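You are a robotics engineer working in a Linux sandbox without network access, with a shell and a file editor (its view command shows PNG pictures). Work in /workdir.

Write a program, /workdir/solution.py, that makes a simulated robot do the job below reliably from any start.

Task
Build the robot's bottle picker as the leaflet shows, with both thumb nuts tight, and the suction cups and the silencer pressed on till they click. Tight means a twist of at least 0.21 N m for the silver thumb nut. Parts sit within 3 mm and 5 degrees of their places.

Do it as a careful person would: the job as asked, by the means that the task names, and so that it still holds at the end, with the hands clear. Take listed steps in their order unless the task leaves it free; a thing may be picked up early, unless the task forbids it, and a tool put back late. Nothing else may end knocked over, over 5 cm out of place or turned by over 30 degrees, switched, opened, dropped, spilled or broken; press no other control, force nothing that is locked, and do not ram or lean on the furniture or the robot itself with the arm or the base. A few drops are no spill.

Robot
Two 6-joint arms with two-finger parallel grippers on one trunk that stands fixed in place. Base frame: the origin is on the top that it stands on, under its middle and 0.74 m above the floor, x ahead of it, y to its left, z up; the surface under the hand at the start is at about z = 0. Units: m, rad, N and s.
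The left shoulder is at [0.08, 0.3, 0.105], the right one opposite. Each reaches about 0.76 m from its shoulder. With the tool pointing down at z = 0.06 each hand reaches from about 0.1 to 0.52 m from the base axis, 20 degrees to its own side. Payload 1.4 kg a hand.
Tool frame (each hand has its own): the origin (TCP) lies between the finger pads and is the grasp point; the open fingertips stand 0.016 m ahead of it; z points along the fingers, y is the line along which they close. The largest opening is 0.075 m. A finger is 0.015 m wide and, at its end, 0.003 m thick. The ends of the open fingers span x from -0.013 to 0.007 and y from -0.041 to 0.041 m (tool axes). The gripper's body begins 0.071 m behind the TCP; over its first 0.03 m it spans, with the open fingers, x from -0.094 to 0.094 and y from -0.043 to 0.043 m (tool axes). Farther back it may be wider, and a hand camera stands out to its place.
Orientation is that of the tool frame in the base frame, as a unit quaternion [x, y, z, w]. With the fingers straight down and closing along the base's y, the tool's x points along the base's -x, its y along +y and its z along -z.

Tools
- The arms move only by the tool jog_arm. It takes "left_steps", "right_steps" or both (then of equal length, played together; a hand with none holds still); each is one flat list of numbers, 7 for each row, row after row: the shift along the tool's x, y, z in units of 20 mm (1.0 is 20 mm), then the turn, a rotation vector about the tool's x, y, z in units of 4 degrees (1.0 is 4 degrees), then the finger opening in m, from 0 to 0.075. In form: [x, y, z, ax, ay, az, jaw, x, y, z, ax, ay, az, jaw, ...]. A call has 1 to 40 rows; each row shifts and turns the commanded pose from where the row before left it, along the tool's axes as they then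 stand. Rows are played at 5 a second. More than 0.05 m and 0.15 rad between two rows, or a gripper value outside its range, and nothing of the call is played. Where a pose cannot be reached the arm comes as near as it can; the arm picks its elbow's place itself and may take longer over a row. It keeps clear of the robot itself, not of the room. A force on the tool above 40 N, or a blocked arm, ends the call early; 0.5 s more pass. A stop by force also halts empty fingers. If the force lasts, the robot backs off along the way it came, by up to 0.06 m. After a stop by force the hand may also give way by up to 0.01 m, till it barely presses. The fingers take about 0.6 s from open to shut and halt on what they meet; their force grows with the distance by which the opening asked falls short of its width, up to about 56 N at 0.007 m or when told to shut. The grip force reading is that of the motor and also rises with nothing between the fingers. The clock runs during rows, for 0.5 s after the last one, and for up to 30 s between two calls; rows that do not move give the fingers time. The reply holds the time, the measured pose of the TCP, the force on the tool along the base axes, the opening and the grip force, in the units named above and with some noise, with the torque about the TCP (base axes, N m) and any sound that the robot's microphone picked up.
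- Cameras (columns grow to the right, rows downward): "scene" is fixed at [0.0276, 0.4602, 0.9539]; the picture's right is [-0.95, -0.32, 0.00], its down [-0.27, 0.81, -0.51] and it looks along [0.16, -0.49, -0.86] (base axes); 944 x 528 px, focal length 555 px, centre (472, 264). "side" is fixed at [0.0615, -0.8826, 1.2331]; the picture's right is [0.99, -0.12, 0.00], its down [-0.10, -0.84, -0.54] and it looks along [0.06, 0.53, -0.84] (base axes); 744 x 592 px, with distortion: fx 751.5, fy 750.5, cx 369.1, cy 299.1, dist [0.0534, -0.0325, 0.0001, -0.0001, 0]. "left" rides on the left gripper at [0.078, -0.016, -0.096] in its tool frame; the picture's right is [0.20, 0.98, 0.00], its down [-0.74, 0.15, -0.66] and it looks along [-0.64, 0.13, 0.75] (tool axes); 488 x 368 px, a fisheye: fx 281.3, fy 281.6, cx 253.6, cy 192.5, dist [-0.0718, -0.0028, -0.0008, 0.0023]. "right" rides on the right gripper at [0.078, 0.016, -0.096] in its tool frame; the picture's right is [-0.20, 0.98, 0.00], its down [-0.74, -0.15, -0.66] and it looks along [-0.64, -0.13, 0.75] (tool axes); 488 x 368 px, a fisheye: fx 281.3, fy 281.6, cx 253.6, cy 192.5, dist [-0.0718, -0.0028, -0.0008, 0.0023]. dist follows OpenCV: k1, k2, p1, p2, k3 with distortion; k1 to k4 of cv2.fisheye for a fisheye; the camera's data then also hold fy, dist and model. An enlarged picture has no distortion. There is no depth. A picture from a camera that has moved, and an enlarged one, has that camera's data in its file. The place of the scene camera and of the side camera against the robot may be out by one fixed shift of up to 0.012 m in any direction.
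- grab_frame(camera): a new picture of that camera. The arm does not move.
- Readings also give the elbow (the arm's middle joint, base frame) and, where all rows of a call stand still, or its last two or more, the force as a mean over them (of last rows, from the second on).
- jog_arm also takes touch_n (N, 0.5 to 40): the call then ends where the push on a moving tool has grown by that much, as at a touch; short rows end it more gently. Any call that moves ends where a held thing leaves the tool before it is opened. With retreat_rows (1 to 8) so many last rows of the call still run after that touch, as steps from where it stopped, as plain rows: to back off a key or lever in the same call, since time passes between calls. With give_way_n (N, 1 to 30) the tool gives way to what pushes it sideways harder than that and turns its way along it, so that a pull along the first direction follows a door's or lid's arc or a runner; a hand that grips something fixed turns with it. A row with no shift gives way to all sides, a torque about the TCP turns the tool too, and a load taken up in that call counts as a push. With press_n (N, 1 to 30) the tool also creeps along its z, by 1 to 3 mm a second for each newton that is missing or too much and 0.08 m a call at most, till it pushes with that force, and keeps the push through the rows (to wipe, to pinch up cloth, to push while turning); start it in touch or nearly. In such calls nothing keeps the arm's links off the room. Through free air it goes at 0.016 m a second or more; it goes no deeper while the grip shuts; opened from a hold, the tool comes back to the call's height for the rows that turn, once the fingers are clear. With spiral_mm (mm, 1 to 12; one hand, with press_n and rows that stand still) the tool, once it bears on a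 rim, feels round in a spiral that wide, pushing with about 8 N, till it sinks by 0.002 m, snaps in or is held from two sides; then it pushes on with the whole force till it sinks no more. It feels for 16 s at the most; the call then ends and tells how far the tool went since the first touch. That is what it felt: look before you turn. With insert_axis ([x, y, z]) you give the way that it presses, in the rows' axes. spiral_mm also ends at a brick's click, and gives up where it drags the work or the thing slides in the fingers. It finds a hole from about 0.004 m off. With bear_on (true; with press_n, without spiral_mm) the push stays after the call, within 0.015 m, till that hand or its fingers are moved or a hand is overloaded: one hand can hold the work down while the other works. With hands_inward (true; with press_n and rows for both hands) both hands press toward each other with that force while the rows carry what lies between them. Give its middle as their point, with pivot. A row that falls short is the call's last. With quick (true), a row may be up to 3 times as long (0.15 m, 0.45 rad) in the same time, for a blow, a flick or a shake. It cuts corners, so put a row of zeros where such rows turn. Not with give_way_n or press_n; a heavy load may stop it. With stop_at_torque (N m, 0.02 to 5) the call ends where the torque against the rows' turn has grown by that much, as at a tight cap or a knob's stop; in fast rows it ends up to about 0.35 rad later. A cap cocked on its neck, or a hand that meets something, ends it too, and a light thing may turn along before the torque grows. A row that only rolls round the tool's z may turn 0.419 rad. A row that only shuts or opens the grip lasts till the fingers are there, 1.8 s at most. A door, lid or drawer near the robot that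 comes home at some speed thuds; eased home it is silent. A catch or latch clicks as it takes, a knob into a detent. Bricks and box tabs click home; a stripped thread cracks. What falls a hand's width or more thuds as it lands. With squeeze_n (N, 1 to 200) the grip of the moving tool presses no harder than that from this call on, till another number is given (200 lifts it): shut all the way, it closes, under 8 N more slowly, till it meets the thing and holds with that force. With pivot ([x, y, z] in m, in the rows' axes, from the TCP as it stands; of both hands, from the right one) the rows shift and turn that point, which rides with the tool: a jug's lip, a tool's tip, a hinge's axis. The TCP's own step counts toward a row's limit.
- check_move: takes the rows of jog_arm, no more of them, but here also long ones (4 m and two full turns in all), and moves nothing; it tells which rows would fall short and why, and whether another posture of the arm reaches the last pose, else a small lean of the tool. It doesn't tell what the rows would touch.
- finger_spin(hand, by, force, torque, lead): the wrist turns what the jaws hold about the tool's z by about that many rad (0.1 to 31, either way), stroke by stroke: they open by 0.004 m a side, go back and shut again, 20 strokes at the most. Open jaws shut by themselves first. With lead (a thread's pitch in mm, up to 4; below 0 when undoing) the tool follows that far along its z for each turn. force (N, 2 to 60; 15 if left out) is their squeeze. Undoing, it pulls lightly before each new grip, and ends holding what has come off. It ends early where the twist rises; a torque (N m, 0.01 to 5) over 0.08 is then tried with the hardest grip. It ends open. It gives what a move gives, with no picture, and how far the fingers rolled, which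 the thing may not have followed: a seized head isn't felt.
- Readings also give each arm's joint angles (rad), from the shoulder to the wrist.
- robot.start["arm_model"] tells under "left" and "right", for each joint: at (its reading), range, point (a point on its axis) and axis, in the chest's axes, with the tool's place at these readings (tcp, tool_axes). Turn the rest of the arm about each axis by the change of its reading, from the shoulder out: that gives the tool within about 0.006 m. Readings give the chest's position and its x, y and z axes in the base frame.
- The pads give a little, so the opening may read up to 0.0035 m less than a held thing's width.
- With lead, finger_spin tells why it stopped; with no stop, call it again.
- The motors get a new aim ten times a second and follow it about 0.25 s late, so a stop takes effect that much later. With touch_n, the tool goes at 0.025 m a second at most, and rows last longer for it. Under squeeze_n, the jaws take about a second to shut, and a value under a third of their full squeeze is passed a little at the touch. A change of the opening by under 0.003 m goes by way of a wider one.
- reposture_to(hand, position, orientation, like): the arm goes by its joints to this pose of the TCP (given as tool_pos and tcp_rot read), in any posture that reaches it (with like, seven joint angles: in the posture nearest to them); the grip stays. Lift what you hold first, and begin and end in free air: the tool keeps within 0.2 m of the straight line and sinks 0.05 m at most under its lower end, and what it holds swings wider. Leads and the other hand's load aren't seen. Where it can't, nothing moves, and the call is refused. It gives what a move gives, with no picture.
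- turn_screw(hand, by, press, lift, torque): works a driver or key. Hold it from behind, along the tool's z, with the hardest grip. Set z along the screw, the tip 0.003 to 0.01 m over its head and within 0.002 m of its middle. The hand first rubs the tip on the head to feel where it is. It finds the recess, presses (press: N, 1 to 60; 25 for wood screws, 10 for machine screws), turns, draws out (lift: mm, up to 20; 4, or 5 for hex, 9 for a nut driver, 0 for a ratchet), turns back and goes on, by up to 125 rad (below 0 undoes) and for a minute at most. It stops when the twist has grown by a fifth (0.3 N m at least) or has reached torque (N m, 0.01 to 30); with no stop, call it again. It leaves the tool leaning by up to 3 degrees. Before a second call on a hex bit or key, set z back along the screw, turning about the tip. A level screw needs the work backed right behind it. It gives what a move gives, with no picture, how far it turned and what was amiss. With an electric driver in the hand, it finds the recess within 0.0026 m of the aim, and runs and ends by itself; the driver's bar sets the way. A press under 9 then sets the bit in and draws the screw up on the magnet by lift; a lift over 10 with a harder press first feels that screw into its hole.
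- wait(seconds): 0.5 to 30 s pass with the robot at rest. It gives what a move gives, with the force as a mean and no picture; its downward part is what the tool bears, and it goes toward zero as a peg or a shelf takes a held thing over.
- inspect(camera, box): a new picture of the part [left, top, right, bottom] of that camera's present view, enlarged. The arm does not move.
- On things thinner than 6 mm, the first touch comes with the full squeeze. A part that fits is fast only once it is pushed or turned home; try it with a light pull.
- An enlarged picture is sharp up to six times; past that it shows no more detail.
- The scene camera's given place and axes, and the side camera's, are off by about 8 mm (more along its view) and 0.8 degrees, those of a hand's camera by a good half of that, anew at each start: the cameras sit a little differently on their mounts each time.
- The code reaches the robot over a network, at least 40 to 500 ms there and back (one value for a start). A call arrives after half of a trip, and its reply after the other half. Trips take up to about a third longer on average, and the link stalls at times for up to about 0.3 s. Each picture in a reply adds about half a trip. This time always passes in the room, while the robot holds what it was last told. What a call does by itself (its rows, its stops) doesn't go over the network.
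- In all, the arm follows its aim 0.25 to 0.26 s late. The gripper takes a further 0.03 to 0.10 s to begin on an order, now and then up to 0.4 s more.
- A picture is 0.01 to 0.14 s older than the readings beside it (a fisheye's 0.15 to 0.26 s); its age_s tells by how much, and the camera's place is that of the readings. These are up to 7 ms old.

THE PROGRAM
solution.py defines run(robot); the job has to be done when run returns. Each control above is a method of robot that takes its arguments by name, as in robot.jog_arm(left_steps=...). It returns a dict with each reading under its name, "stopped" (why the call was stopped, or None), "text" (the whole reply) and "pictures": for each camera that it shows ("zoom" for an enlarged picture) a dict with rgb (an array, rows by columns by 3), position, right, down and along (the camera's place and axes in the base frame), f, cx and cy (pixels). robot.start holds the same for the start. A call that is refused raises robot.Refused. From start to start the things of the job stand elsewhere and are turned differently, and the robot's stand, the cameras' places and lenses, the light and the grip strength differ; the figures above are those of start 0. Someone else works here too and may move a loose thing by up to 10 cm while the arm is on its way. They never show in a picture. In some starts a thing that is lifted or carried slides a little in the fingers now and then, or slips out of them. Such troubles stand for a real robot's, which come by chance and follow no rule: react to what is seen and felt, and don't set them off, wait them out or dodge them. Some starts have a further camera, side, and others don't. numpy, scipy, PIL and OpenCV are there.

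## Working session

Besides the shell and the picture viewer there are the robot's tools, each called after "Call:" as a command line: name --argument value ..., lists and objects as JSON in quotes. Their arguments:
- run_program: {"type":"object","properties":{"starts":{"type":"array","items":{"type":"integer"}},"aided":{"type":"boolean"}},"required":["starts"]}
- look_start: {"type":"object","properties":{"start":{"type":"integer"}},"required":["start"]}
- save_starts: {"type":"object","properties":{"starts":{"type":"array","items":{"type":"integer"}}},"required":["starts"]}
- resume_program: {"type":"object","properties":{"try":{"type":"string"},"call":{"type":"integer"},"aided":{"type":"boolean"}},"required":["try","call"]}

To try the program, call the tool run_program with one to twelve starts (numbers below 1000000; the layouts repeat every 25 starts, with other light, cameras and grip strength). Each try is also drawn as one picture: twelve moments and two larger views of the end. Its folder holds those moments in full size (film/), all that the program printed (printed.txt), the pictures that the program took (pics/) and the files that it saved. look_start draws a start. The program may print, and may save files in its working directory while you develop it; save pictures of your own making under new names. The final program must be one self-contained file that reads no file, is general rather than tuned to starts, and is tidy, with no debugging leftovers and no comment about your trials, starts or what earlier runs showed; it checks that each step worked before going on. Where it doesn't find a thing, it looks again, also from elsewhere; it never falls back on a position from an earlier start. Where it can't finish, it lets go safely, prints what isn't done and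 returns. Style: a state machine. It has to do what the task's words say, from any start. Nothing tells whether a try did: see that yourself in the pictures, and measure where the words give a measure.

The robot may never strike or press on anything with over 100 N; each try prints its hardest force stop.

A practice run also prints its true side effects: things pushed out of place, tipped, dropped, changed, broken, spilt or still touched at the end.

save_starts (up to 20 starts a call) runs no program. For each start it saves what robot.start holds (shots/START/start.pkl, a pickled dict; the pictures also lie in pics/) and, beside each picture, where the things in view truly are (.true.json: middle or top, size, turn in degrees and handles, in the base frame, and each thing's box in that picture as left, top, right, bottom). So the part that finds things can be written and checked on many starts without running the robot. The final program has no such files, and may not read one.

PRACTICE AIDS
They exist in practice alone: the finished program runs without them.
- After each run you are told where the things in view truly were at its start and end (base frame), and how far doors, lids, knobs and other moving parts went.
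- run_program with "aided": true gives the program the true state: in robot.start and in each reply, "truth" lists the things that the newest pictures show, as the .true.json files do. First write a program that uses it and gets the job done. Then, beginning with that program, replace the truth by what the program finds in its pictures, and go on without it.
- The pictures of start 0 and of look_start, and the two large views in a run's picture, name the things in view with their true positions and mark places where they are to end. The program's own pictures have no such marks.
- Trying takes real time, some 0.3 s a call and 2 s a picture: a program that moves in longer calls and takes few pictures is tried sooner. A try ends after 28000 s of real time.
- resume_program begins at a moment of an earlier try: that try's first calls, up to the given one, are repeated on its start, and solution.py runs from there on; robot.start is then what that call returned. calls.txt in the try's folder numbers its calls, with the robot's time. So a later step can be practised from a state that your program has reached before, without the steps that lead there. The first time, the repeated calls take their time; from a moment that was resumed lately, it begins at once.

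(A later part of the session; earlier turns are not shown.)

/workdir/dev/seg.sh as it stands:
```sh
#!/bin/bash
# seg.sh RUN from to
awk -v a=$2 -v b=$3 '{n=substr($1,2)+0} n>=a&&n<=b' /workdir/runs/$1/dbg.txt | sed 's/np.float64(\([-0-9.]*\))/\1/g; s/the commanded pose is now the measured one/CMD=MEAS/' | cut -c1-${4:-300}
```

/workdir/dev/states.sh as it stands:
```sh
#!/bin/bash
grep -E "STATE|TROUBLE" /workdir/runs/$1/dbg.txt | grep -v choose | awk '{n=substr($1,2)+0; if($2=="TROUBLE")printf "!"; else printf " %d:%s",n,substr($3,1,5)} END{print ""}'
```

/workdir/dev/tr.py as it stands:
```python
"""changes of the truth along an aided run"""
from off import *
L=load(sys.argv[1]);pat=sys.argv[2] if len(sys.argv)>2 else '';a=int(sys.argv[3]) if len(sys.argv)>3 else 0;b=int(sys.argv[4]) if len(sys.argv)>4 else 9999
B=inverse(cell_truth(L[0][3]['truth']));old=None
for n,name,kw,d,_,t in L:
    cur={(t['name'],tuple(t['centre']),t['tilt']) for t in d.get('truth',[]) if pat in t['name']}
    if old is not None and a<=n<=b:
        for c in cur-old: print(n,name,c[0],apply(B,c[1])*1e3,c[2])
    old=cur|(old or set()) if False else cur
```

```bash
cd /workdir && dev/seg.sh 020_start58 609 680 130 | grep -v "choose\|settle\|identify" | head -48; dev/seg.sh 020_start58 735 760 130| grep -v "choose\|settle\|identify"; cd dev; python3 tr.py 020_start58 'nut' 626 760 | cut -c1-100|head -30;python3 tr.py 020_start58 'keeper' 600 760 | cut -c1-100|head
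```

```text
[609] sight left 370 0.9 [ 2.47  2.12 -1.03  0.03  0.38  0.07]
[609] check cup stem at y = 25 mm 0.9 [ 0.59 -1.48 -0.   -0.16 -0.11  0.2 ]
[609] grasp left 1.88 [-105.    0.   16.] [-0.48 -0.23  0.86 -0.63 -0.04 -1.05]
[609] STATE fetch left 1503.1
[611] sight left 536 0.84 [-1.19  3.63 -1.37 -0.69 -0.44 -0.18]
[611] track keeper plate 0.91 [-0.22  0.83 -0.1 ] [-0.08 -0.23 -0.43]
[613] feel [ 0.02 -0.25 -0.03] [0.6 0.5 0. ]
[614] shut 39.6 [-1.4  1.4  4.9]
[614] STATE align left 1515.7
[615] FORCED DROP keeper plate 0.97 [  0.38  -1.03 111.3 ]
[615] TROUBLE the keeper plate slipped out of the left hand
[615] STATE recover left 1520.7
[620] STATE check left 1528.4
[621] sight left 517 0.84 [-0.71  4.55  1.03 -0.76 -0.07  0.08]
[621] check keeper plate at y = 0 mm 0.84 [-2.1   6.42 -1.83 -0.59 -0.12 -0.83]
[621] grasp left 1.18 [-188.91  347.19    9.19] [ 1.34  0.38  0.21 -0.6  -0.04  0.27]
[621] STATE fetch left 1528.4
[623] track thumb nut 0.74 [ 0.26  0.2  -0.  ] [0.32 0.15 0.48]
[625] feel [ 0.02  1.22 -0.29] [-0.2  0.3  0.2]
[627] shut 26.2 [0.2 0.4 0.7]
[627] STATE align left 1545.7
[628] FORCED DROP thumb nut 0.99 [ -0.88 176.63  93.27]
[628] TROUBLE the thumb nut slipped out of the left hand
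[628] STATE recover left 1551.5
[633] STATE check left 1558.9
[634] sight left 130 0.76 [ 2.33  1.95 -1.8  -0.69  0.21  0.32]
[634] check thumb nut at y = 175 mm 0.18 [  7.13 -10.72   0.    -2.13  -2.51  -6.78]
[636] sight left 124 0.78 [ 2.83 -2.1  -0.83 -0.25  0.58 -0.85]
[636] check thumb nut at y = 175 mm 0.27 [ 1.52 -9.4  -0.    0.3  -1.29  1.2 ]
[638] sight left 143 0.75 [-0.78  2.22 -3.42  0.09  0.23 -0.4 ]
[638] check thumb nut at y = 175 mm 0.13 [  5.37 -10.8    0.     2.21  -0.28   6.16]
[638] TROUBLE the thumb nut at y = 175 mm is not seen in its place
[638] STATE recover left 1568.4
[640] STATE search left 1571.6
[642] sight left 274 0.83 [-1.23  1.82 -2.22 -0.14 -0.15  1.14]
[643] parts [(' cup', [-255, -92, 12]), (' cup', [121, -261, 11]), (' cup', [97, -114, 11]), ('ncer', [-182, -46, 26]), (' cup', [
[643] grasp left 2.37 [-54.35 223.5    5.84] [ 0.8   0.24  0.43 -0.67 -0.04  0.81]
[643] STATE fetch left 1574.4
[645] track thumb nut 0.66 [0.12 0.03 0.  ] [-1.2   1.53 -1.2 ]
[647] feel [ 1.55 -0.98 -0.6 ] [-0.4  0.4  3.8]
[649] shut 26.6 [0.  0.  2.8]
[649] STATE align left 1587.5
[651] sight left 176 0.75 [-1.7  -2.53 -3.4   0.63 -0.09  0.04]
[651] hold thumb nut [0.53 0.5 ] 0.53 [-1.53 -2.7   0.31 -0.23  0.37  0.78]
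[652] STATE seat left 1596.5
[653] feel [ 0.46 -0.05 -0.73] [-0.5  0.3 -0.7]
[653] STATE screw left 1598.4
[654] stroke [ 2.04  1.18 15.87] [-0.5 -0.6 -0.2] [ 0.01  0.   -0.03]
[736] stroke [ 1.48  0.42 17.61] [0.9 0.5 2.4] [-0.06 -0.03  0.04]
[741] stroke [ 1.35  0.74 19.23] [ 1.3 -1.8  0.8] [-0.03  0.01  0.04]
[747] STATE check left 1943.7
[748] sight left 19 0.53 [-2.53 -2.9   2.75  0.37 -0.6  -0.28]
[748] check thumb nut at y = -175 mm 0.66 [ 4.48  5.47  0.    0.34  0.31 -4.89]
[750] sight left 121 0.7 [-2.63  2.46  0.33 -1.81  0.7  -0.05]
[750] check thumb nut at y = -175 mm 0.62 [-5.81  4.79 -0.    0.69 -0.12 -3.74]
[750] TROUBLE the thumb nut at y = -175 mm is not home
[750] STATE recover left 1947.2
[752] grasp left 5.54 [   0.73 -175.07   61.26] [-0.76  0.44 -0.08 -0.36 -0.04 -0.77]
[752] STATE fetch left 1950.5
[754] track thumb nut 0.49 [ 0.66 -0.2  -0.  ] [-0.13 -0.3  -0.51]
[756] feel [-0.09 -0.22  2.16] [ 0.1 -0.4 -0.4]
[757] shut 26.3 [ 1.  -1.5  0.7]
[757] STATE align left 1965.6
[759] sight left 166 0.76 [ 0.04 -1.48  1.44  0.26 -0.76 -0.54]
[759] hold thumb nut [0.51 0.48] 0.51 [ 0.77 -0.38 -0.11 -0.31  0.4   0.96]
[760] STATE seat left 1976.4
627 jog_arm silver thumb nut [-189.  348.    8.] 0
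628 jog_arm silver thumb nut [-55. 225.   8.] 180
649 jog_arm silver thumb nut [-56. 225.   8.] 180
650 jog_arm silver thumb nut [   0. -176.   88.] 179
652 jog_arm silver thumb nut [  -1. -176.   83.] 179
653 jog_arm silver thumb nut [   0. -176.   70.] 179
654 jog_arm silver thumb nut [   0. -175.   66.] 179
655 jog_arm silver thumb nut [   0. -175.   65.] 180
659 jog_arm silver thumb nut [   0. -174.   65.] 180
663 jog_arm silver thumb nut [   0. -175.   65.] 180
664 jog_arm silver thumb nut [   0. -176.   65.] 179
665 jog_arm silver thumb nut [   0. -176.   65.] 180
667 jog_arm silver thumb nut [   0. -175.   65.] 179
668 jog_arm silver thumb nut [   0. -176.   65.] 179
669 jog_arm silver thumb nut [   0. -176.   65.] 180
676 jog_arm silver thumb nut [   0. -175.   65.] 180
677 jog_arm silver thumb nut [   0. -174.   65.] 180
680 jog_arm silver thumb nut [   0. -175.   65.] 180
681 jog_arm silver thumb nut [   0. -176.   65.] 180
685 jog_arm silver thumb nut [  -1. -175.   65.] 180
686 jog_arm silver thumb nut [   0. -175.   65.] 180
690 jog_arm silver thumb nut [  -1. -175.   65.] 180
694 jog_arm silver thumb nut [   0. -176.   65.] 180
698 jog_arm silver thumb nut [   0. -176.   65.] 179
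699 jog_arm silver thumb nut [   0. -176.   65.] 180
701 jog_arm silver thumb nut [   0. -175.   66.] 180
702 jog_arm silver thumb nut [   0. -176.   65.] 179
703 jog_arm silver thumb nut [   0. -176.   65.] 180
705 jog_arm silver thumb nut [   0. -175.   65.] 180
706 jog_arm silver thumb nut [   0. -176.   65.] 179
615 jog_arm keeper plate [-1.  0. 53.] 0
628 jog_arm keeper plate [ 0.  0. 53.] 0
732 jog_arm keeper plate [ 1. -1. 53.] 0
```

```bash
cd /workdir/dev && cat show.py off.py | head -60; for s in 50 53 57; do echo == $s; ./states.sh 020_start$s | cut -c1-900; done
```

```text
"""show.py run cols scale calls...: pictures of those calls with the fits drawn in"""
from off import *
def show(run,calls,k=1):
    K=load(run,'keep.pkl') if os.path.exists(f'/workdir/runs/{run}/keep.pkl') else [];L=load(run);fs=files(run)
    idx=[n for n,name,*_ in L if name in('grab_frame','inspect')];S={s.name:s for s in(STEM,CUP,NUT,SILENCER,KEEPER)};ims=[]
    for c in calls:
        c=max(n for n in idx if n<=c);v=view(fs[idx.index(c)]);items=[]
        for n,tag,kw in K:
            if n==c and tag=="part" and kw["shape"]:
                v.T=kw['T'];items.append((place_edges(kw['P'],seen_edges(S[kw['shape']],kw['P'],v.eye,[])),(0,255,0)))
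            if n==c and tag=='view' and 'edges' in kw:
                v.T=kw['T'];items.append((kw['edges'],(255,0,255)))
        ims.append(draw(v,items,k))
    return ims
if __name__=='__main__':
    ims=[];lab=[]
    for a in sys.argv[3:]:
        if '_' in a: run=a
        else: ims+=show(run,[int(a)]);lab.append(run+' '+a)
    sheet(ims,'/workdir/pics/m1.png',int(sys.argv[1]),lab,float(sys.argv[2]))
"""offline helpers"""
import sys,json,glob,os,pickle,time
sys.path.insert(0,'/workdir/dev')
from lib import *
from PIL import Image
def load(run,name='log.pkl'):
    f=open(f'/workdir/runs/{run}/{name}','rb');L=[]
    while True:
        try:L.append(pickle.load(f))
        except (EOFError,pickle.UnpicklingError):return L
def picture(f):
    d=json.load(open(f[:-4]+'.json'));d['rgb']=np.array(Image.open(f).convert('RGB'));return d
def view(f):
    v=View(picture(f));v.file=f;return v
def files(run):
    return sorted([f for f in glob.glob(f'/workdir/runs/{run}/pics/*.png') if not os.path.basename(f).startswith('000')],key=lambda f:int(os.path.basename(f).split('_')[0]))
def views(run):
    L=load(run);fs=files(run);out=[];k=0
    for n,name,kw,d,tag,t in L:
        if 'left_tool_pos' in d: last=d
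        if name in('grab_frame','inspect') and k<len(fs):
            v=view(fs[k]);k+=1;v.n=n;v.cam=kw['camera'];v.zoom=name=='inspect';v.read=last;v.truth=d.get('truth');out.append(v)
    return out
def start_of(run):
    s=load(run)[0][3]
    for c in s['pictures']: s['pictures'][c]['rgb']=picture(f'/workdir/runs/{run}/pics/000_{c}.png')['rgb']
    return s
class Fake:
    def __init__(s,start): s.start=start
def cell_truth(truth):
    kp=np.array([t for t in truth if 'keeper' in t['name']][0]['centre']);return shift(kp[0]+.105,kp[1],0)
def draw(v,items,k=2,C=None):
    """items: list of (edges in cell frame, colour)"""
    im=cv2.resize(np.ascontiguousarray(v.rgb),None,fx=k,fy=k,interpolation=cv2.INTER_CUBIC)
    for e,col in items:
        for u in v.pixels(e[:,:3]):
            if np.isfinite(u).all() and abs(u).max()<5000: cv2.circle(im,tuple(int(x) for x in ((u+.5)*k-.5)*16),12,col,-1,cv2.LINE_AA,4)
    return im
def sheet(ims,out,cols,labels=None,scale=1):
    if scale!=1: ims=[cv2.resize(i,None,fx=scale,fy=scale,interpolation=cv2.INTER_AREA) for i in ims]
== 50
 0:find_ 0:calib 34:searc 71:fetch 76:align 79:seat 82:check 152:fetch 158:align 163:seat 166:check 236:fetch 242:align! 243:recov 248:searc 310:fetch 316:align! 317:recov 322:check! 327:recov 329:searc 388:fetch 394:align! 395:recov 398:align 400:align 406:seat 409:check 410:fetch 418:align! 419:recov 424:searc 481:fetch 487:hand_! 488:recov 493:searc 546:fetch 552:hand_ 554:hand_! 559:recov 563:hand_! 568:recov 572:hand_ 586:align 588:align 594:seat 601:check! 602:recov 604:searc 658:searc! 725:recov 727:searc 783:searc! 853:recov 855:searc 911:searc! 979:recov 981:searc 1038:searc! 1108:recov 1110:searc! 1167:recov 1169:searc 1226:searc! 1292:recov 1294:searc 1352:searc! 1418:recov 1420:searc 1476:searc!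 1543:recov 1545:searc 1600:searc! 1663:recov 1665:searc 1721:searc! 1787:recov 1789:searc 1844:searc! 1909:recov 1911:searc 1967:searc! 2033:recov 2035:searc 2090:searc! 2157:recov 21
== 53
 0:find_ 0:calib 34:searc 78:fetch 84:align! 85:recov 90:searc 93:fetch 100:align 106:seat 109:check 110:fetch 116:align! 117:recov 120:align 122:align 128:seat 131:check 132:fetch 138:align! 139:recov 144:searc 147:fetch 155:align! 156:recov 161:searc 168:fetch 174:hand_! 175:recov 180:searc 207:fetch 212:hand_ 227:align 230:seat 233:check 238:fetch! 240:recov 257:fetch! 259:recov 261:searc 287:fetch 293:hand_! 301:recov 305:hand_! 310:recov 314:hand_! 321:recov 325:hand_! 333:recov 337:hand_! 345:recov 349:hand_! 354:recov 358:hand_! 366:recov 370:hand_! 378:recov 382:hand_! 390:recov 394:hand_! 399:recov 403:hand_! 411:recov 415:hand_! 423:recov 427:hand_! 435:recov 439:hand_! 444:recov 448:hand_! 456:recov 460:hand_! 468:recov 472:hand_! 480:recov 484:hand_! 492:recov 496:hand_! 504:recov 508:hand_! 516:recov 520:hand_! 527:recov 531:hand_! 539:recov 543:hand_! 548:finis
== 57
 0:find_ 0:calib 34:searc 74:fetch 80:align! 81:recov 86:check! 91:recov 93:searc 149:fetch 155:align 158:seat 161:check 163:fetch 169:align 172:seat 175:check 177:fetch 183:align 189:seat 192:check 194:fetch 199:align 203:seat 206:check 208:fetch 211:fetch! 214:recov 216:searc! 274:recov 276:searc! 334:recov 336:searc! 348:recov 350:searc 406:searc 469:searc! 546:recov 548:searc 603:searc! 671:recov 673:searc 731:searc 797:searc! 869:recov 871:searc 928:searc 993:searc! 1039:recov 1041:searc 1098:searc! 1167:recov 1169:searc 1226:searc! 1294:recov 1296:searc 1352:searc! 1418:recov 1420:searc 1478:searc 1488:fetch 1495:hand_! 1495:recov 1498:hand_! 1498:recov 1501:hand_! 1501:recov 1504:hand_! 1504:recov 1507:hand_!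 1507:recov 1510:hand_! 1510:recov 1513:hand_! 1513:recov 1516:hand_! 1516:recov 1519:hand_! 1519:recov 1522:hand_! 1522:recov 1525:hand_! 1525:recov 1528:hand_! 1528:recov 15
```

```bash
cd /workdir && wc -l src/*.py && cat src/a_base.py src/b_shapes.py
```

```text
   188 src/a_base.py
   213 src/b_shapes.py
   340 src/c_vision.py
   340 src/d_hand.py
   380 src/e_world.py
   186 src/f_plan.py
   417 src/g_job.py
  2064 total
"""Builds the bottle picker: stems, keeper plate, thumb nuts, silencer, suction cups.

Lengths are in metres unless a table is scaled by MM. Poses are 4x4 matrices in the cell frame: its
origin lies on the table under the middle of the manifold bar, x points to the leaflet, z up.
"""
import contextlib
import itertools
import re
from collections import namedtuple

import cv2
import numpy as np
from scipy.optimize import least_squares
from scipy.spatial import ConvexHull
from scipy.spatial.transform import Rotation

MM = 1e-3
DEG = np.pi / 180
UP = np.array([0.0, 0.0, 1.0])


# ------------------------------------------------------------------------------------------ geometry

def rot_x(a):
    c, s = np.cos(a), np.sin(a)
    return np.array([[1, 0, 0], [0, c, -s], [0, s, c]])


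def rot_y(a):
    c, s = np.cos(a), np.sin(a)
    return np.array([[c, 0, s], [0, 1, 0], [-s, 0, c]])


def rot_z(a):
    c, s = np.cos(a), np.sin(a)
    return np.array([[c, -s, 0], [s, c, 0], [0, 0, 1]])


def rot_exp(vector):
    return cv2.Rodrigues(np.asarray(vector, float))[0]


def rot_log(matrix):
    return Rotation.from_matrix(matrix[:3, :3]).as_rotvec()


def norm(v):
    return np.linalg.norm(v, axis=-1)


def unit(v):
    return v / (norm(v)[..., None] + 1e-12)


def angle_between(a, b):
    return np.arctan2(norm(np.cross(a, b)), np.dot(a, b))


def swing(a, b):
    """The smallest rotation that takes direction a to direction b."""
    axis = np.cross(a, b)
    if norm(axis) < 1e-9:
        axis = np.cross(a, [0.6, 0.8, 0.0])
    return rot_exp(unit(axis) * angle_between(a, b))


def pose(rotation=np.eye(3), position=(0, 0, 0)):
    T = np.eye(4)
    T[:3, :3], T[:3, 3] = rotation, position
    return T


def shift(x=0.0, y=0.0, z=0.0):
    return pose(position=(x, y, z))


def twist(x):
    """Pose from a rotation vector followed by a shift."""
    return pose(rot_exp(x[:3]), x[3:6])


def untwist(T):
    return np.r_[rot_log(T), T[:3, 3]]


def inverse(T):
    return pose(T[:3, :3].T, -T[:3, :3].T @ T[:3, 3])


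def apply(T, points):
    return np.asarray(points) @ T[:3, :3].T + T[:3, 3]


def turned(T, rotation, about=None):
    """T rotated in the outer frame about a point, by default its own origin."""
    about = T[:3, 3] if about is None else about
    return pose(rotation, about - rotation @ about) @ T


def levelled(T):
    """T set upright on the table."""
    return pose(swing(T[:3, 2], UP) @ T[:3, :3], T[:3, 3] * (1, 1, 0))


def blend(A, B, t):
    turn = rot_log(A[:3, :3].T @ B[:3, :3])
    return pose(A[:3, :3] @ rot_exp(turn * t), A[:3, 3] + t * (B[:3, 3] - A[:3, 3]))


def level_grid(xs, ys, spacing, z=0.0):
    return np.stack(np.meshgrid(np.arange(*xs, spacing), np.arange(*ys, spacing), z), -1).reshape(-1, 3)


class Solid:
    """A convex body, used for lines of sight and for clearances."""

    def __init__(self, corners, planes=None):
        self.corners = np.asarray(corners, float)
        if planes is None:
            planes = np.unique(ConvexHull(self.corners).equations.round(7), axis=0)
        self.planes = planes
        self.centre, self.low, self.high = self.corners.mean(0), self.corners.min(0), self.corners.max(0)
        self.radius = norm(self.corners - self.centre).max()

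    def at(self, T):
        normals = self.planes[:, :3] @ T[:3, :3].T
        return Solid(apply(T, self.corners), np.c_[normals, self.planes[:, 3] - normals @ T[:3, 3]])

    def distance(self, points):
        return (points @ self.planes[:, :3].T + self.planes[:, 3]).max(-1)

    def top(self, spacing, inset=0.0):
        """A grid of points on the top of its bounding box."""
        return level_grid(*zip(self.low[:2] + inset, self.high[:2] - inset), spacing, self.high[2])

    def hides(self, points, eye):
        outside = points @ self.planes[:, :3].T + self.planes[:, 3]
        rate = (eye - points) @ self.planes[:, :3].T + 1e-12
        crossing = -outside / rate
        enter = np.where(rate < 0, crossing, 0).max(-1)
        leave = np.where(rate > 0, crossing, 1).min(-1)
        return leave > np.maximum(enter, 0) + 1e-4


def box(xs, ys, zs):
    return Solid(np.array(list(itertools.product(xs, ys, zs))) * MM)


def rims(a, b, radius):
    """Points round both ends of a cylinder."""
    a, b = np.asarray(a, float), np.asarray(b, float)
    turns = np.arange(12) * np.pi / 6
    ring = radius * np.c_[np.cos(turns), np.sin(turns), 0 * turns] @ swing(UP, b - a).T
    return np.vstack([a + ring, b + ring])


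def rod(a, b, radius):
    return Solid(rims(a, b, radius))


def lattice(xs, ys, zs, spacing):
    """Points on the faces of a box given in mm."""
    axes = [np.linspace(a, b, int((b - a) / spacing) + 2) for a, b in (xs, ys, zs)]
    points = np.array(list(itertools.product(*axes)))
    return points[((points == points.min(0)) | (points == points.max(0))).any(1)] * MM


def hidden(points, eye, solids):
    """Which points the solids hide from the eye."""
    out = np.zeros(len(points), bool)
    if len(points):
        rays = unit(points - eye)
        for solid in solids:
            to = solid.centre - eye
            near = to @ to - np.maximum(rays @ to, 0) ** 2 < solid.radius ** 2
            if near.any():
                out[near] |= solid.hides(points[near], eye)
    return out


def clearance(points, solids):
    """The distance, up to 0.03, from points to the nearest solid."""
    gap, bounds = 0.03, np.maximum([solid.low for solid in solids] - points.max(0),
                                   points.min(0) - [solid.high for solid in solids]).max(1)
    for k in np.argsort(bounds):
        if bounds[k] < max(gap, 0):
            gap = min(gap, solids[k].distance(points).min())
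    return gap
# ------------------------------------------------------------------------- shapes of parts and fixture
# An edge table has one row per sample: point (3), tangent (3), colour (3). The colour weights give a
# channel that is higher to the left of the tangent; zeros mean that any change of colour counts.

ANY = np.zeros(3)
LIGHT = np.ones(3) / 3
DARK = -LIGHT
YELLOW = np.array([0.6, 0.4, -1.0])


def ring_edge(centre, radius, count, colour=ANY):
    a = np.arange(count) * 2 * np.pi / count
    points = (np.array(centre) + radius * np.c_[np.cos(a), np.sin(a), 0 * a]) * MM
    return np.c_[points, -np.sin(a), np.cos(a), 0 * a, np.tile(colour, (count, 1))]


def line_edge(a, b, count, colour=ANY):
    a, b = np.array(a) * MM, np.array(b) * MM
    t = (np.arange(count)[:, None] + 1) / (count + 1)
    return np.c_[a + t * (b - a), np.tile(np.r_[unit(b - a), colour], (count, 1))]


def border_edge(xs, ys, z, colour, spacing=9):
    corners = np.array([(xs[0], ys[0], z), (xs[1], ys[0], z), (xs[1], ys[1], z), (xs[0], ys[1], z)], float)
    return np.vstack([line_edge(a, b, int(norm(b - a) / spacing), colour)
                      for a, b in zip(corners, np.roll(corners, -1, 0))])


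def far_side(border, eye):
    """The part of a top face's border that stands against the background."""
    return border[(np.cross(border[:, 3:6], UP) * unit(eye - border[:, :3])).sum(1) < -0.02]


def place_edges(T, edges):
    return np.c_[apply(T, edges[:, :3]), edges[:, 3:6] @ T[:3, :3].T, edges[:, 6:]]


# Where the pads meet a part: its width and height there, and how far that lies ahead of the TCP.
Grip = namedtuple("Grip", "width z ahead")


class Lathe:
    """A turned part. Its frame has the origin in its foot and z along its axis; tables are (r, z) in mm.

    It is taken by `grip` when it stands and by `low_grip` when it lies at one of its `tilts`.
    A picture has to match its edges by `least_match` to show it.
    """

    def __init__(self, name, outer, rings, hull, grip, low_grip, tilts, least_match, bore=()):
        self.name, self.tilts, self.least_match = name, np.array(tilts) * DEG, least_match
        self.outer, self.bore = np.array(outer) * MM, np.reshape(bore, (-1, 2)) * MM
        self.radius, self.height = self.outer.max(0)
        self.grip, self.low_grip = Grip(*np.array(grip) * MM), Grip(*np.array(low_grip) * MM)
        self.rings = np.vstack([ring_edge((0, 0, z), r, int(14 + 2.5 * r)) for r, z in rings])
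        self.solids = [rod(UP * low * MM, UP * high * MM, r * MM) for r, low, high in hull]
        self.points = np.vstack([solid.corners[::2] for solid in self.solids])
        self.flanks = np.array([(*(a + t * (b - a)), (b[0] - a[0]) / (b[1] - a[1]))
                                for a, b in zip(self.outer, self.outer[1:]) if b[1] - a[1] > 2.5 * MM
                                for t in np.linspace(0, 1, int(norm(b - a) / (2 * MM)) + 2)[1:-1]])

    def resting(self, rotation):
        """The height of its middle when it lies on the table, turned by a rotation."""
        r, z = self.outer.T
        return (r * np.hypot(*rotation[:2, 2]) - (z - self.height / 2) * rotation[2, 2]).max()

    def edges(self, eye):
        """Rims and silhouette as seen from a point given in the part's frame."""
        r, z, slope = self.flanks.T
        cosine = (r + slope * (eye[2] - z)) / (np.hypot(eye[0], eye[1]) + 1e-9)
        r, z, slope, cosine = (v[abs(cosine) < 0.9] for v in (r, z, slope, cosine))
        tables = [self.rings]
        for side in (-1, 1):
            a = np.arctan2(eye[1], eye[0]) + side * np.arccos(cosine)
            out = np.c_[np.cos(a), np.sin(a)]
            tables.append(np.c_[out * r[:, None], z, unit(np.c_[out * slope[:, None], 1 + 0 * z]),
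                                np.zeros((len(z), 3))])
        edges = np.vstack(tables)
        steps = np.linspace(0.6, 7.2, 30)[:, None] ** 2 * MM
        ray = edges[:, None, :3] + unit(eye - edges[:, None, :3]) * steps
        r, z = np.hypot(ray[..., 0], ray[..., 1]), ray[..., 2]
        inside = r < np.interp(z, self.outer[:, 1], self.outer[:, 0], left=0, right=0) - 0.1 * MM
        if len(self.bore):
            hollow = r < np.interp(z, self.bore[:, 1], self.bore[:, 0]) + 0.1 * MM
            within = (z > 0) & (z < self.height)
            inside = np.where(hollow[:, :1], ~hollow & within, inside)
        return edges[~inside.any(1)]


STEM = Lathe("cup stem",
             [(5.4, 0), (6, 1), (6, 13), (11, 13), (11, 17), (7, 17), (7, 44.2), (6.2, 45.2), (4, 45.2),
              (4, 52.3), (2.8, 54.3)],
             rings=[(5.4, 0), (6, 5), (6, 7), (11, 13), (11, 17), (7, 17), (6.2, 45.2), (4, 45.2),
                    (2.8, 54.3), (1.75, 54.3)],
             hull=[(6, 0, 13), (11, 13, 17), (7, 17, 45), (4, 45, 54.3)],
             grip=(14, 31, 6), low_grip=(22, 15, 7), tilts=(98, 68), least_match=0.48)
SILENCER = Lathe("silencer",
                 [(4.2, 0), (5, 1), (5, 11), (9.3, 11), (9.3, 17.2), (8.9, 17.2), (8.9, 48), (7.25, 50.8)],
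                 rings=[(4.2, 0), (9.3, 11.2), (8.9, 17.3), (7.25, 50.8)],
                 hull=[(5, 0, 11), (9.3, 11, 50.8)],
                 grip=(18, 30, 6), low_grip=(18, 19, 8), tilts=(90, 180), least_match=0.62)
NUT = Lathe("thumb nut", [(8, 0), (8, 5.6), (13.9, 5.6), (13.9, 15.4), (13.2, 16)],
            rings=[(8, 0), (5.15, 0), (13.8, 5.7), (13.2, 16), (5.15, 16)],
            hull=[(8, 0, 5.6), (14, 5.6, 16)],
            grip=(28, 11, 8), low_grip=(28, 9, 10), tilts=(42, 90, 180), least_match=0.6)
CUP = Lathe("suction cup", [(11, 0), (11, 10.3), (19.1, 15.1), (13.5, 19.4), (21.15, 26.7)],
            rings=[(11, 0), (4.4, 0), (19.1, 15.1), (21.15, 26.7), (10.55, 19.1), (4.4, 11.5)],
            hull=[(11, 0, 12), (21, 12, 26.7)],
            grip=(40, 19, 5), low_grip=(40, 17, 8), tilts=(62, 84, 180), least_match=0.68,
            bore=[(4.4, 0), (4.4, 11.5), (15.5, 15.1), (10.55, 19.1), (21.15, 26.7)])
SMALL_PARTS = {STEM: 6, NUT: 2, SILENCER: 1, CUP: 6}

HOLES = (-125, -75, -25, 25, 75, 125)
STUDS = (-175, 175)
PORT = 60
BAR_TOP = 45


class Plate:
    """The keeper plate. Its frame has the origin in the middle of its underside and y along it."""
    name, grip, height, least_match = "keeper plate", Grip(40 * MM, 4 * MM, 9.5 * MM), 8 * MM, 0.5
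    solids = [box((-19.7, 19.7), (-192.7, 192.7), (0, 7.7))]
    points = lattice((-20, 20), (-193, 193), (0, 8), 14)
    holes = np.vstack([ring_edge((0, y, 8), 7.7, 20, DARK) for y in HOLES]
                      + [ring_edge((0, y, 8), 4.6, 12, DARK) for y in STUDS])
    border = border_edge((-20, 20), (-193, 193), 8, LIGHT)

    def edges(self, eye):
        return np.vstack([self.holes, far_side(self.border, eye)])


class Card:
    """The leaflet on its stand. Its frame has the origin in the middle of its lower edge and y along it."""
    name, height = "leaflet", 0.0
    corners = np.array([(0, -210, 3), (149, -210, 265), (149, 210, 265), (0, 210, 3)])
    solids = [Solid(np.array([(x, y, z) for x, z in ((-3, 0), (149, 268), (192, 0)) for y in (-212, 212)]) * MM)]
    border = np.vstack([line_edge(a, b, 40, LIGHT) for a, b in zip(corners, np.roll(corners, -1, 0))])

    def edges(self, eye):
        return self.border


KEEPER, LEAFLET = Plate(), Card()
KEEPER_REST = shift(-105 * MM, 0, 12 * MM)
LEAFLET_REST = shift(165 * MM, 0, 0)

FIXTURE_RINGS = np.vstack(
    [ring_edge((0, y, BAR_TOP), 6.05, 20, DARK) for y in HOLES]
    + [ring_edge((PORT, 0, BAR_TOP), 12, 24, YELLOW), ring_edge((PORT, 0, BAR_TOP), 6.1, 12, -YELLOW)]
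    + [ring_edge((x, y, 18), 6.3, 12, DARK) for x in (-35, 15) for y in (270, 320, 370)])
FIXTURE_BORDERS = np.vstack([
    border_edge((-26, 26), (-194.7, 194.7), BAR_TOP, DARK), border_edge((26, 81.8), (-29.8, 29.8), BAR_TOP, DARK),
    border_edge((-54.8, 54.8), (-74.7, 74.7), 7.5, YELLOW), border_edge((-55, 35), (250, 390), 18, LIGHT),
    border_edge((-133, -97), (312, 348), 15, LIGHT)])
FIXTURE_BORDERS = FIXTURE_BORDERS[box((24, 28), (-32, 32), (40, 50)).distance(FIXTURE_BORDERS[:, :3]) > 0]
FIXTURE_DECKS = [box((-25.7, 25.7), (-194.4, 194.4), (18, 44.7)), box((0, 81.5), (-29.5, 29.5), (18, 44.7)),
                 box((-54.5, 54.5), (-74.4, 74.4), (0, 7.2)), box((-54.7, 34.7), (250.3, 389.7), (0, 17.7)),
                 box((-132.7, -97.3), (312.3, 347.7), (0, 14.7))]
FIXTURE_SOLIDS = (
    FIXTURE_DECKS
    + [rod(UP * 7 * MM, UP * 18 * MM, 41 * MM), box((-22, 2), (230, 410), (0, 4)), box((-127, -103), (292, 368), (0, 4))]
    + [box((-135, -75), (y - 6, y + 6), (0, 11.7)) for y in (-149, 149)]
    + [rod((0, y * MM, 45 * MM), (0, y * MM, top * MM), r * MM) for y in STUDS for r, top in ((9.5, 49), (4, 66))])
TABLE = box((-400, 395), (-700, 700), (-20, 0))


def fixture_edges(eye):
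    return np.vstack([FIXTURE_RINGS, far_side(FIXTURE_BORDERS, eye)])


# The gripper, in the tool frame. A finger's y counts from its pad; rows are (z, back x, front x, thickness).
FINGER = [(14, -5.5, 5.44, 2.82), (-13.5, -26, 5.69, 7.62), (-51, -62, 6.03, 23.17), (-71, -92, 6, 25)]
FINGER_SOLIDS = {side: [Solid(np.array([(x, side * y, z + 1) for z, back, front, thick in pair
                                        for x in (back - 1, front + 1) for y in (0.3, thick + 1)]) * MM)
                        for pair in zip(FINGER, FINGER[1:])] for side in (-1, 1)}
PALM = box((-92, 8), (-50, 50), (-95, -62))
BODY = [((-97, 10), (-48, 48), (-104, -69)), ((20, 100), (-36, 36), (-125, -76)), ((-85, 0), (-40, 40), (-200, -104))]
BODY_SOLIDS = [box(*spans) for spans in BODY]
BODY_POINTS = np.vstack([lattice(*spans, 20) for spans in BODY])


def gripper_solids(opening):
    return [PALM] + [s.at(shift(y=side * opening / 2)) for side in (-1, 1) for s in FINGER_SOLIDS[side]]


FIST = Solid(np.vstack([solid.corners for solid in gripper_solids(0.03)]) + 0.006 * UP)


def finger_points():
    z, back, front, thick = np.transpose(FINGER[::-1])
    return np.array([(x, y, level) for level in (16, 11, 6, 0, -7, -14, -22, -31, -41, -51, -61, -71)
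                     for x in np.linspace(np.interp(level, z, back), 6, 3 + (16 - level) // 11)
                     for y in (0, np.interp(level, z, thick))]) * MM


FINGER_POINTS = finger_points()


def fingers_points(opening):
    finger = FINGER_POINTS + (0, opening / 2, 0)
    return np.vstack([finger, finger * (1, -1, 1)])


def gripper_points(opening):
    return np.vstack([fingers_points(opening), BODY_POINTS])


def finger_edges(opening):
    """The outline of both fingers as the hand's own camera sees it."""
    tip, knee, root = (np.array([front, thick + opening / 2 / MM, z]) for z, _, front, thick in FINGER[:3])
    mirror = np.array([1, -1, 1])
    spans = [(tip - (0, 1.7, 0), tip, 3), (tip, knee, 14), (knee, (knee + root) / 2, 12)]
    return np.vstack([line_edge(b, a, n, DARK) for a, b, n in spans]
                     + [line_edge(a * mirror, b * mirror, n, DARK) for a, b, n in spans])
```

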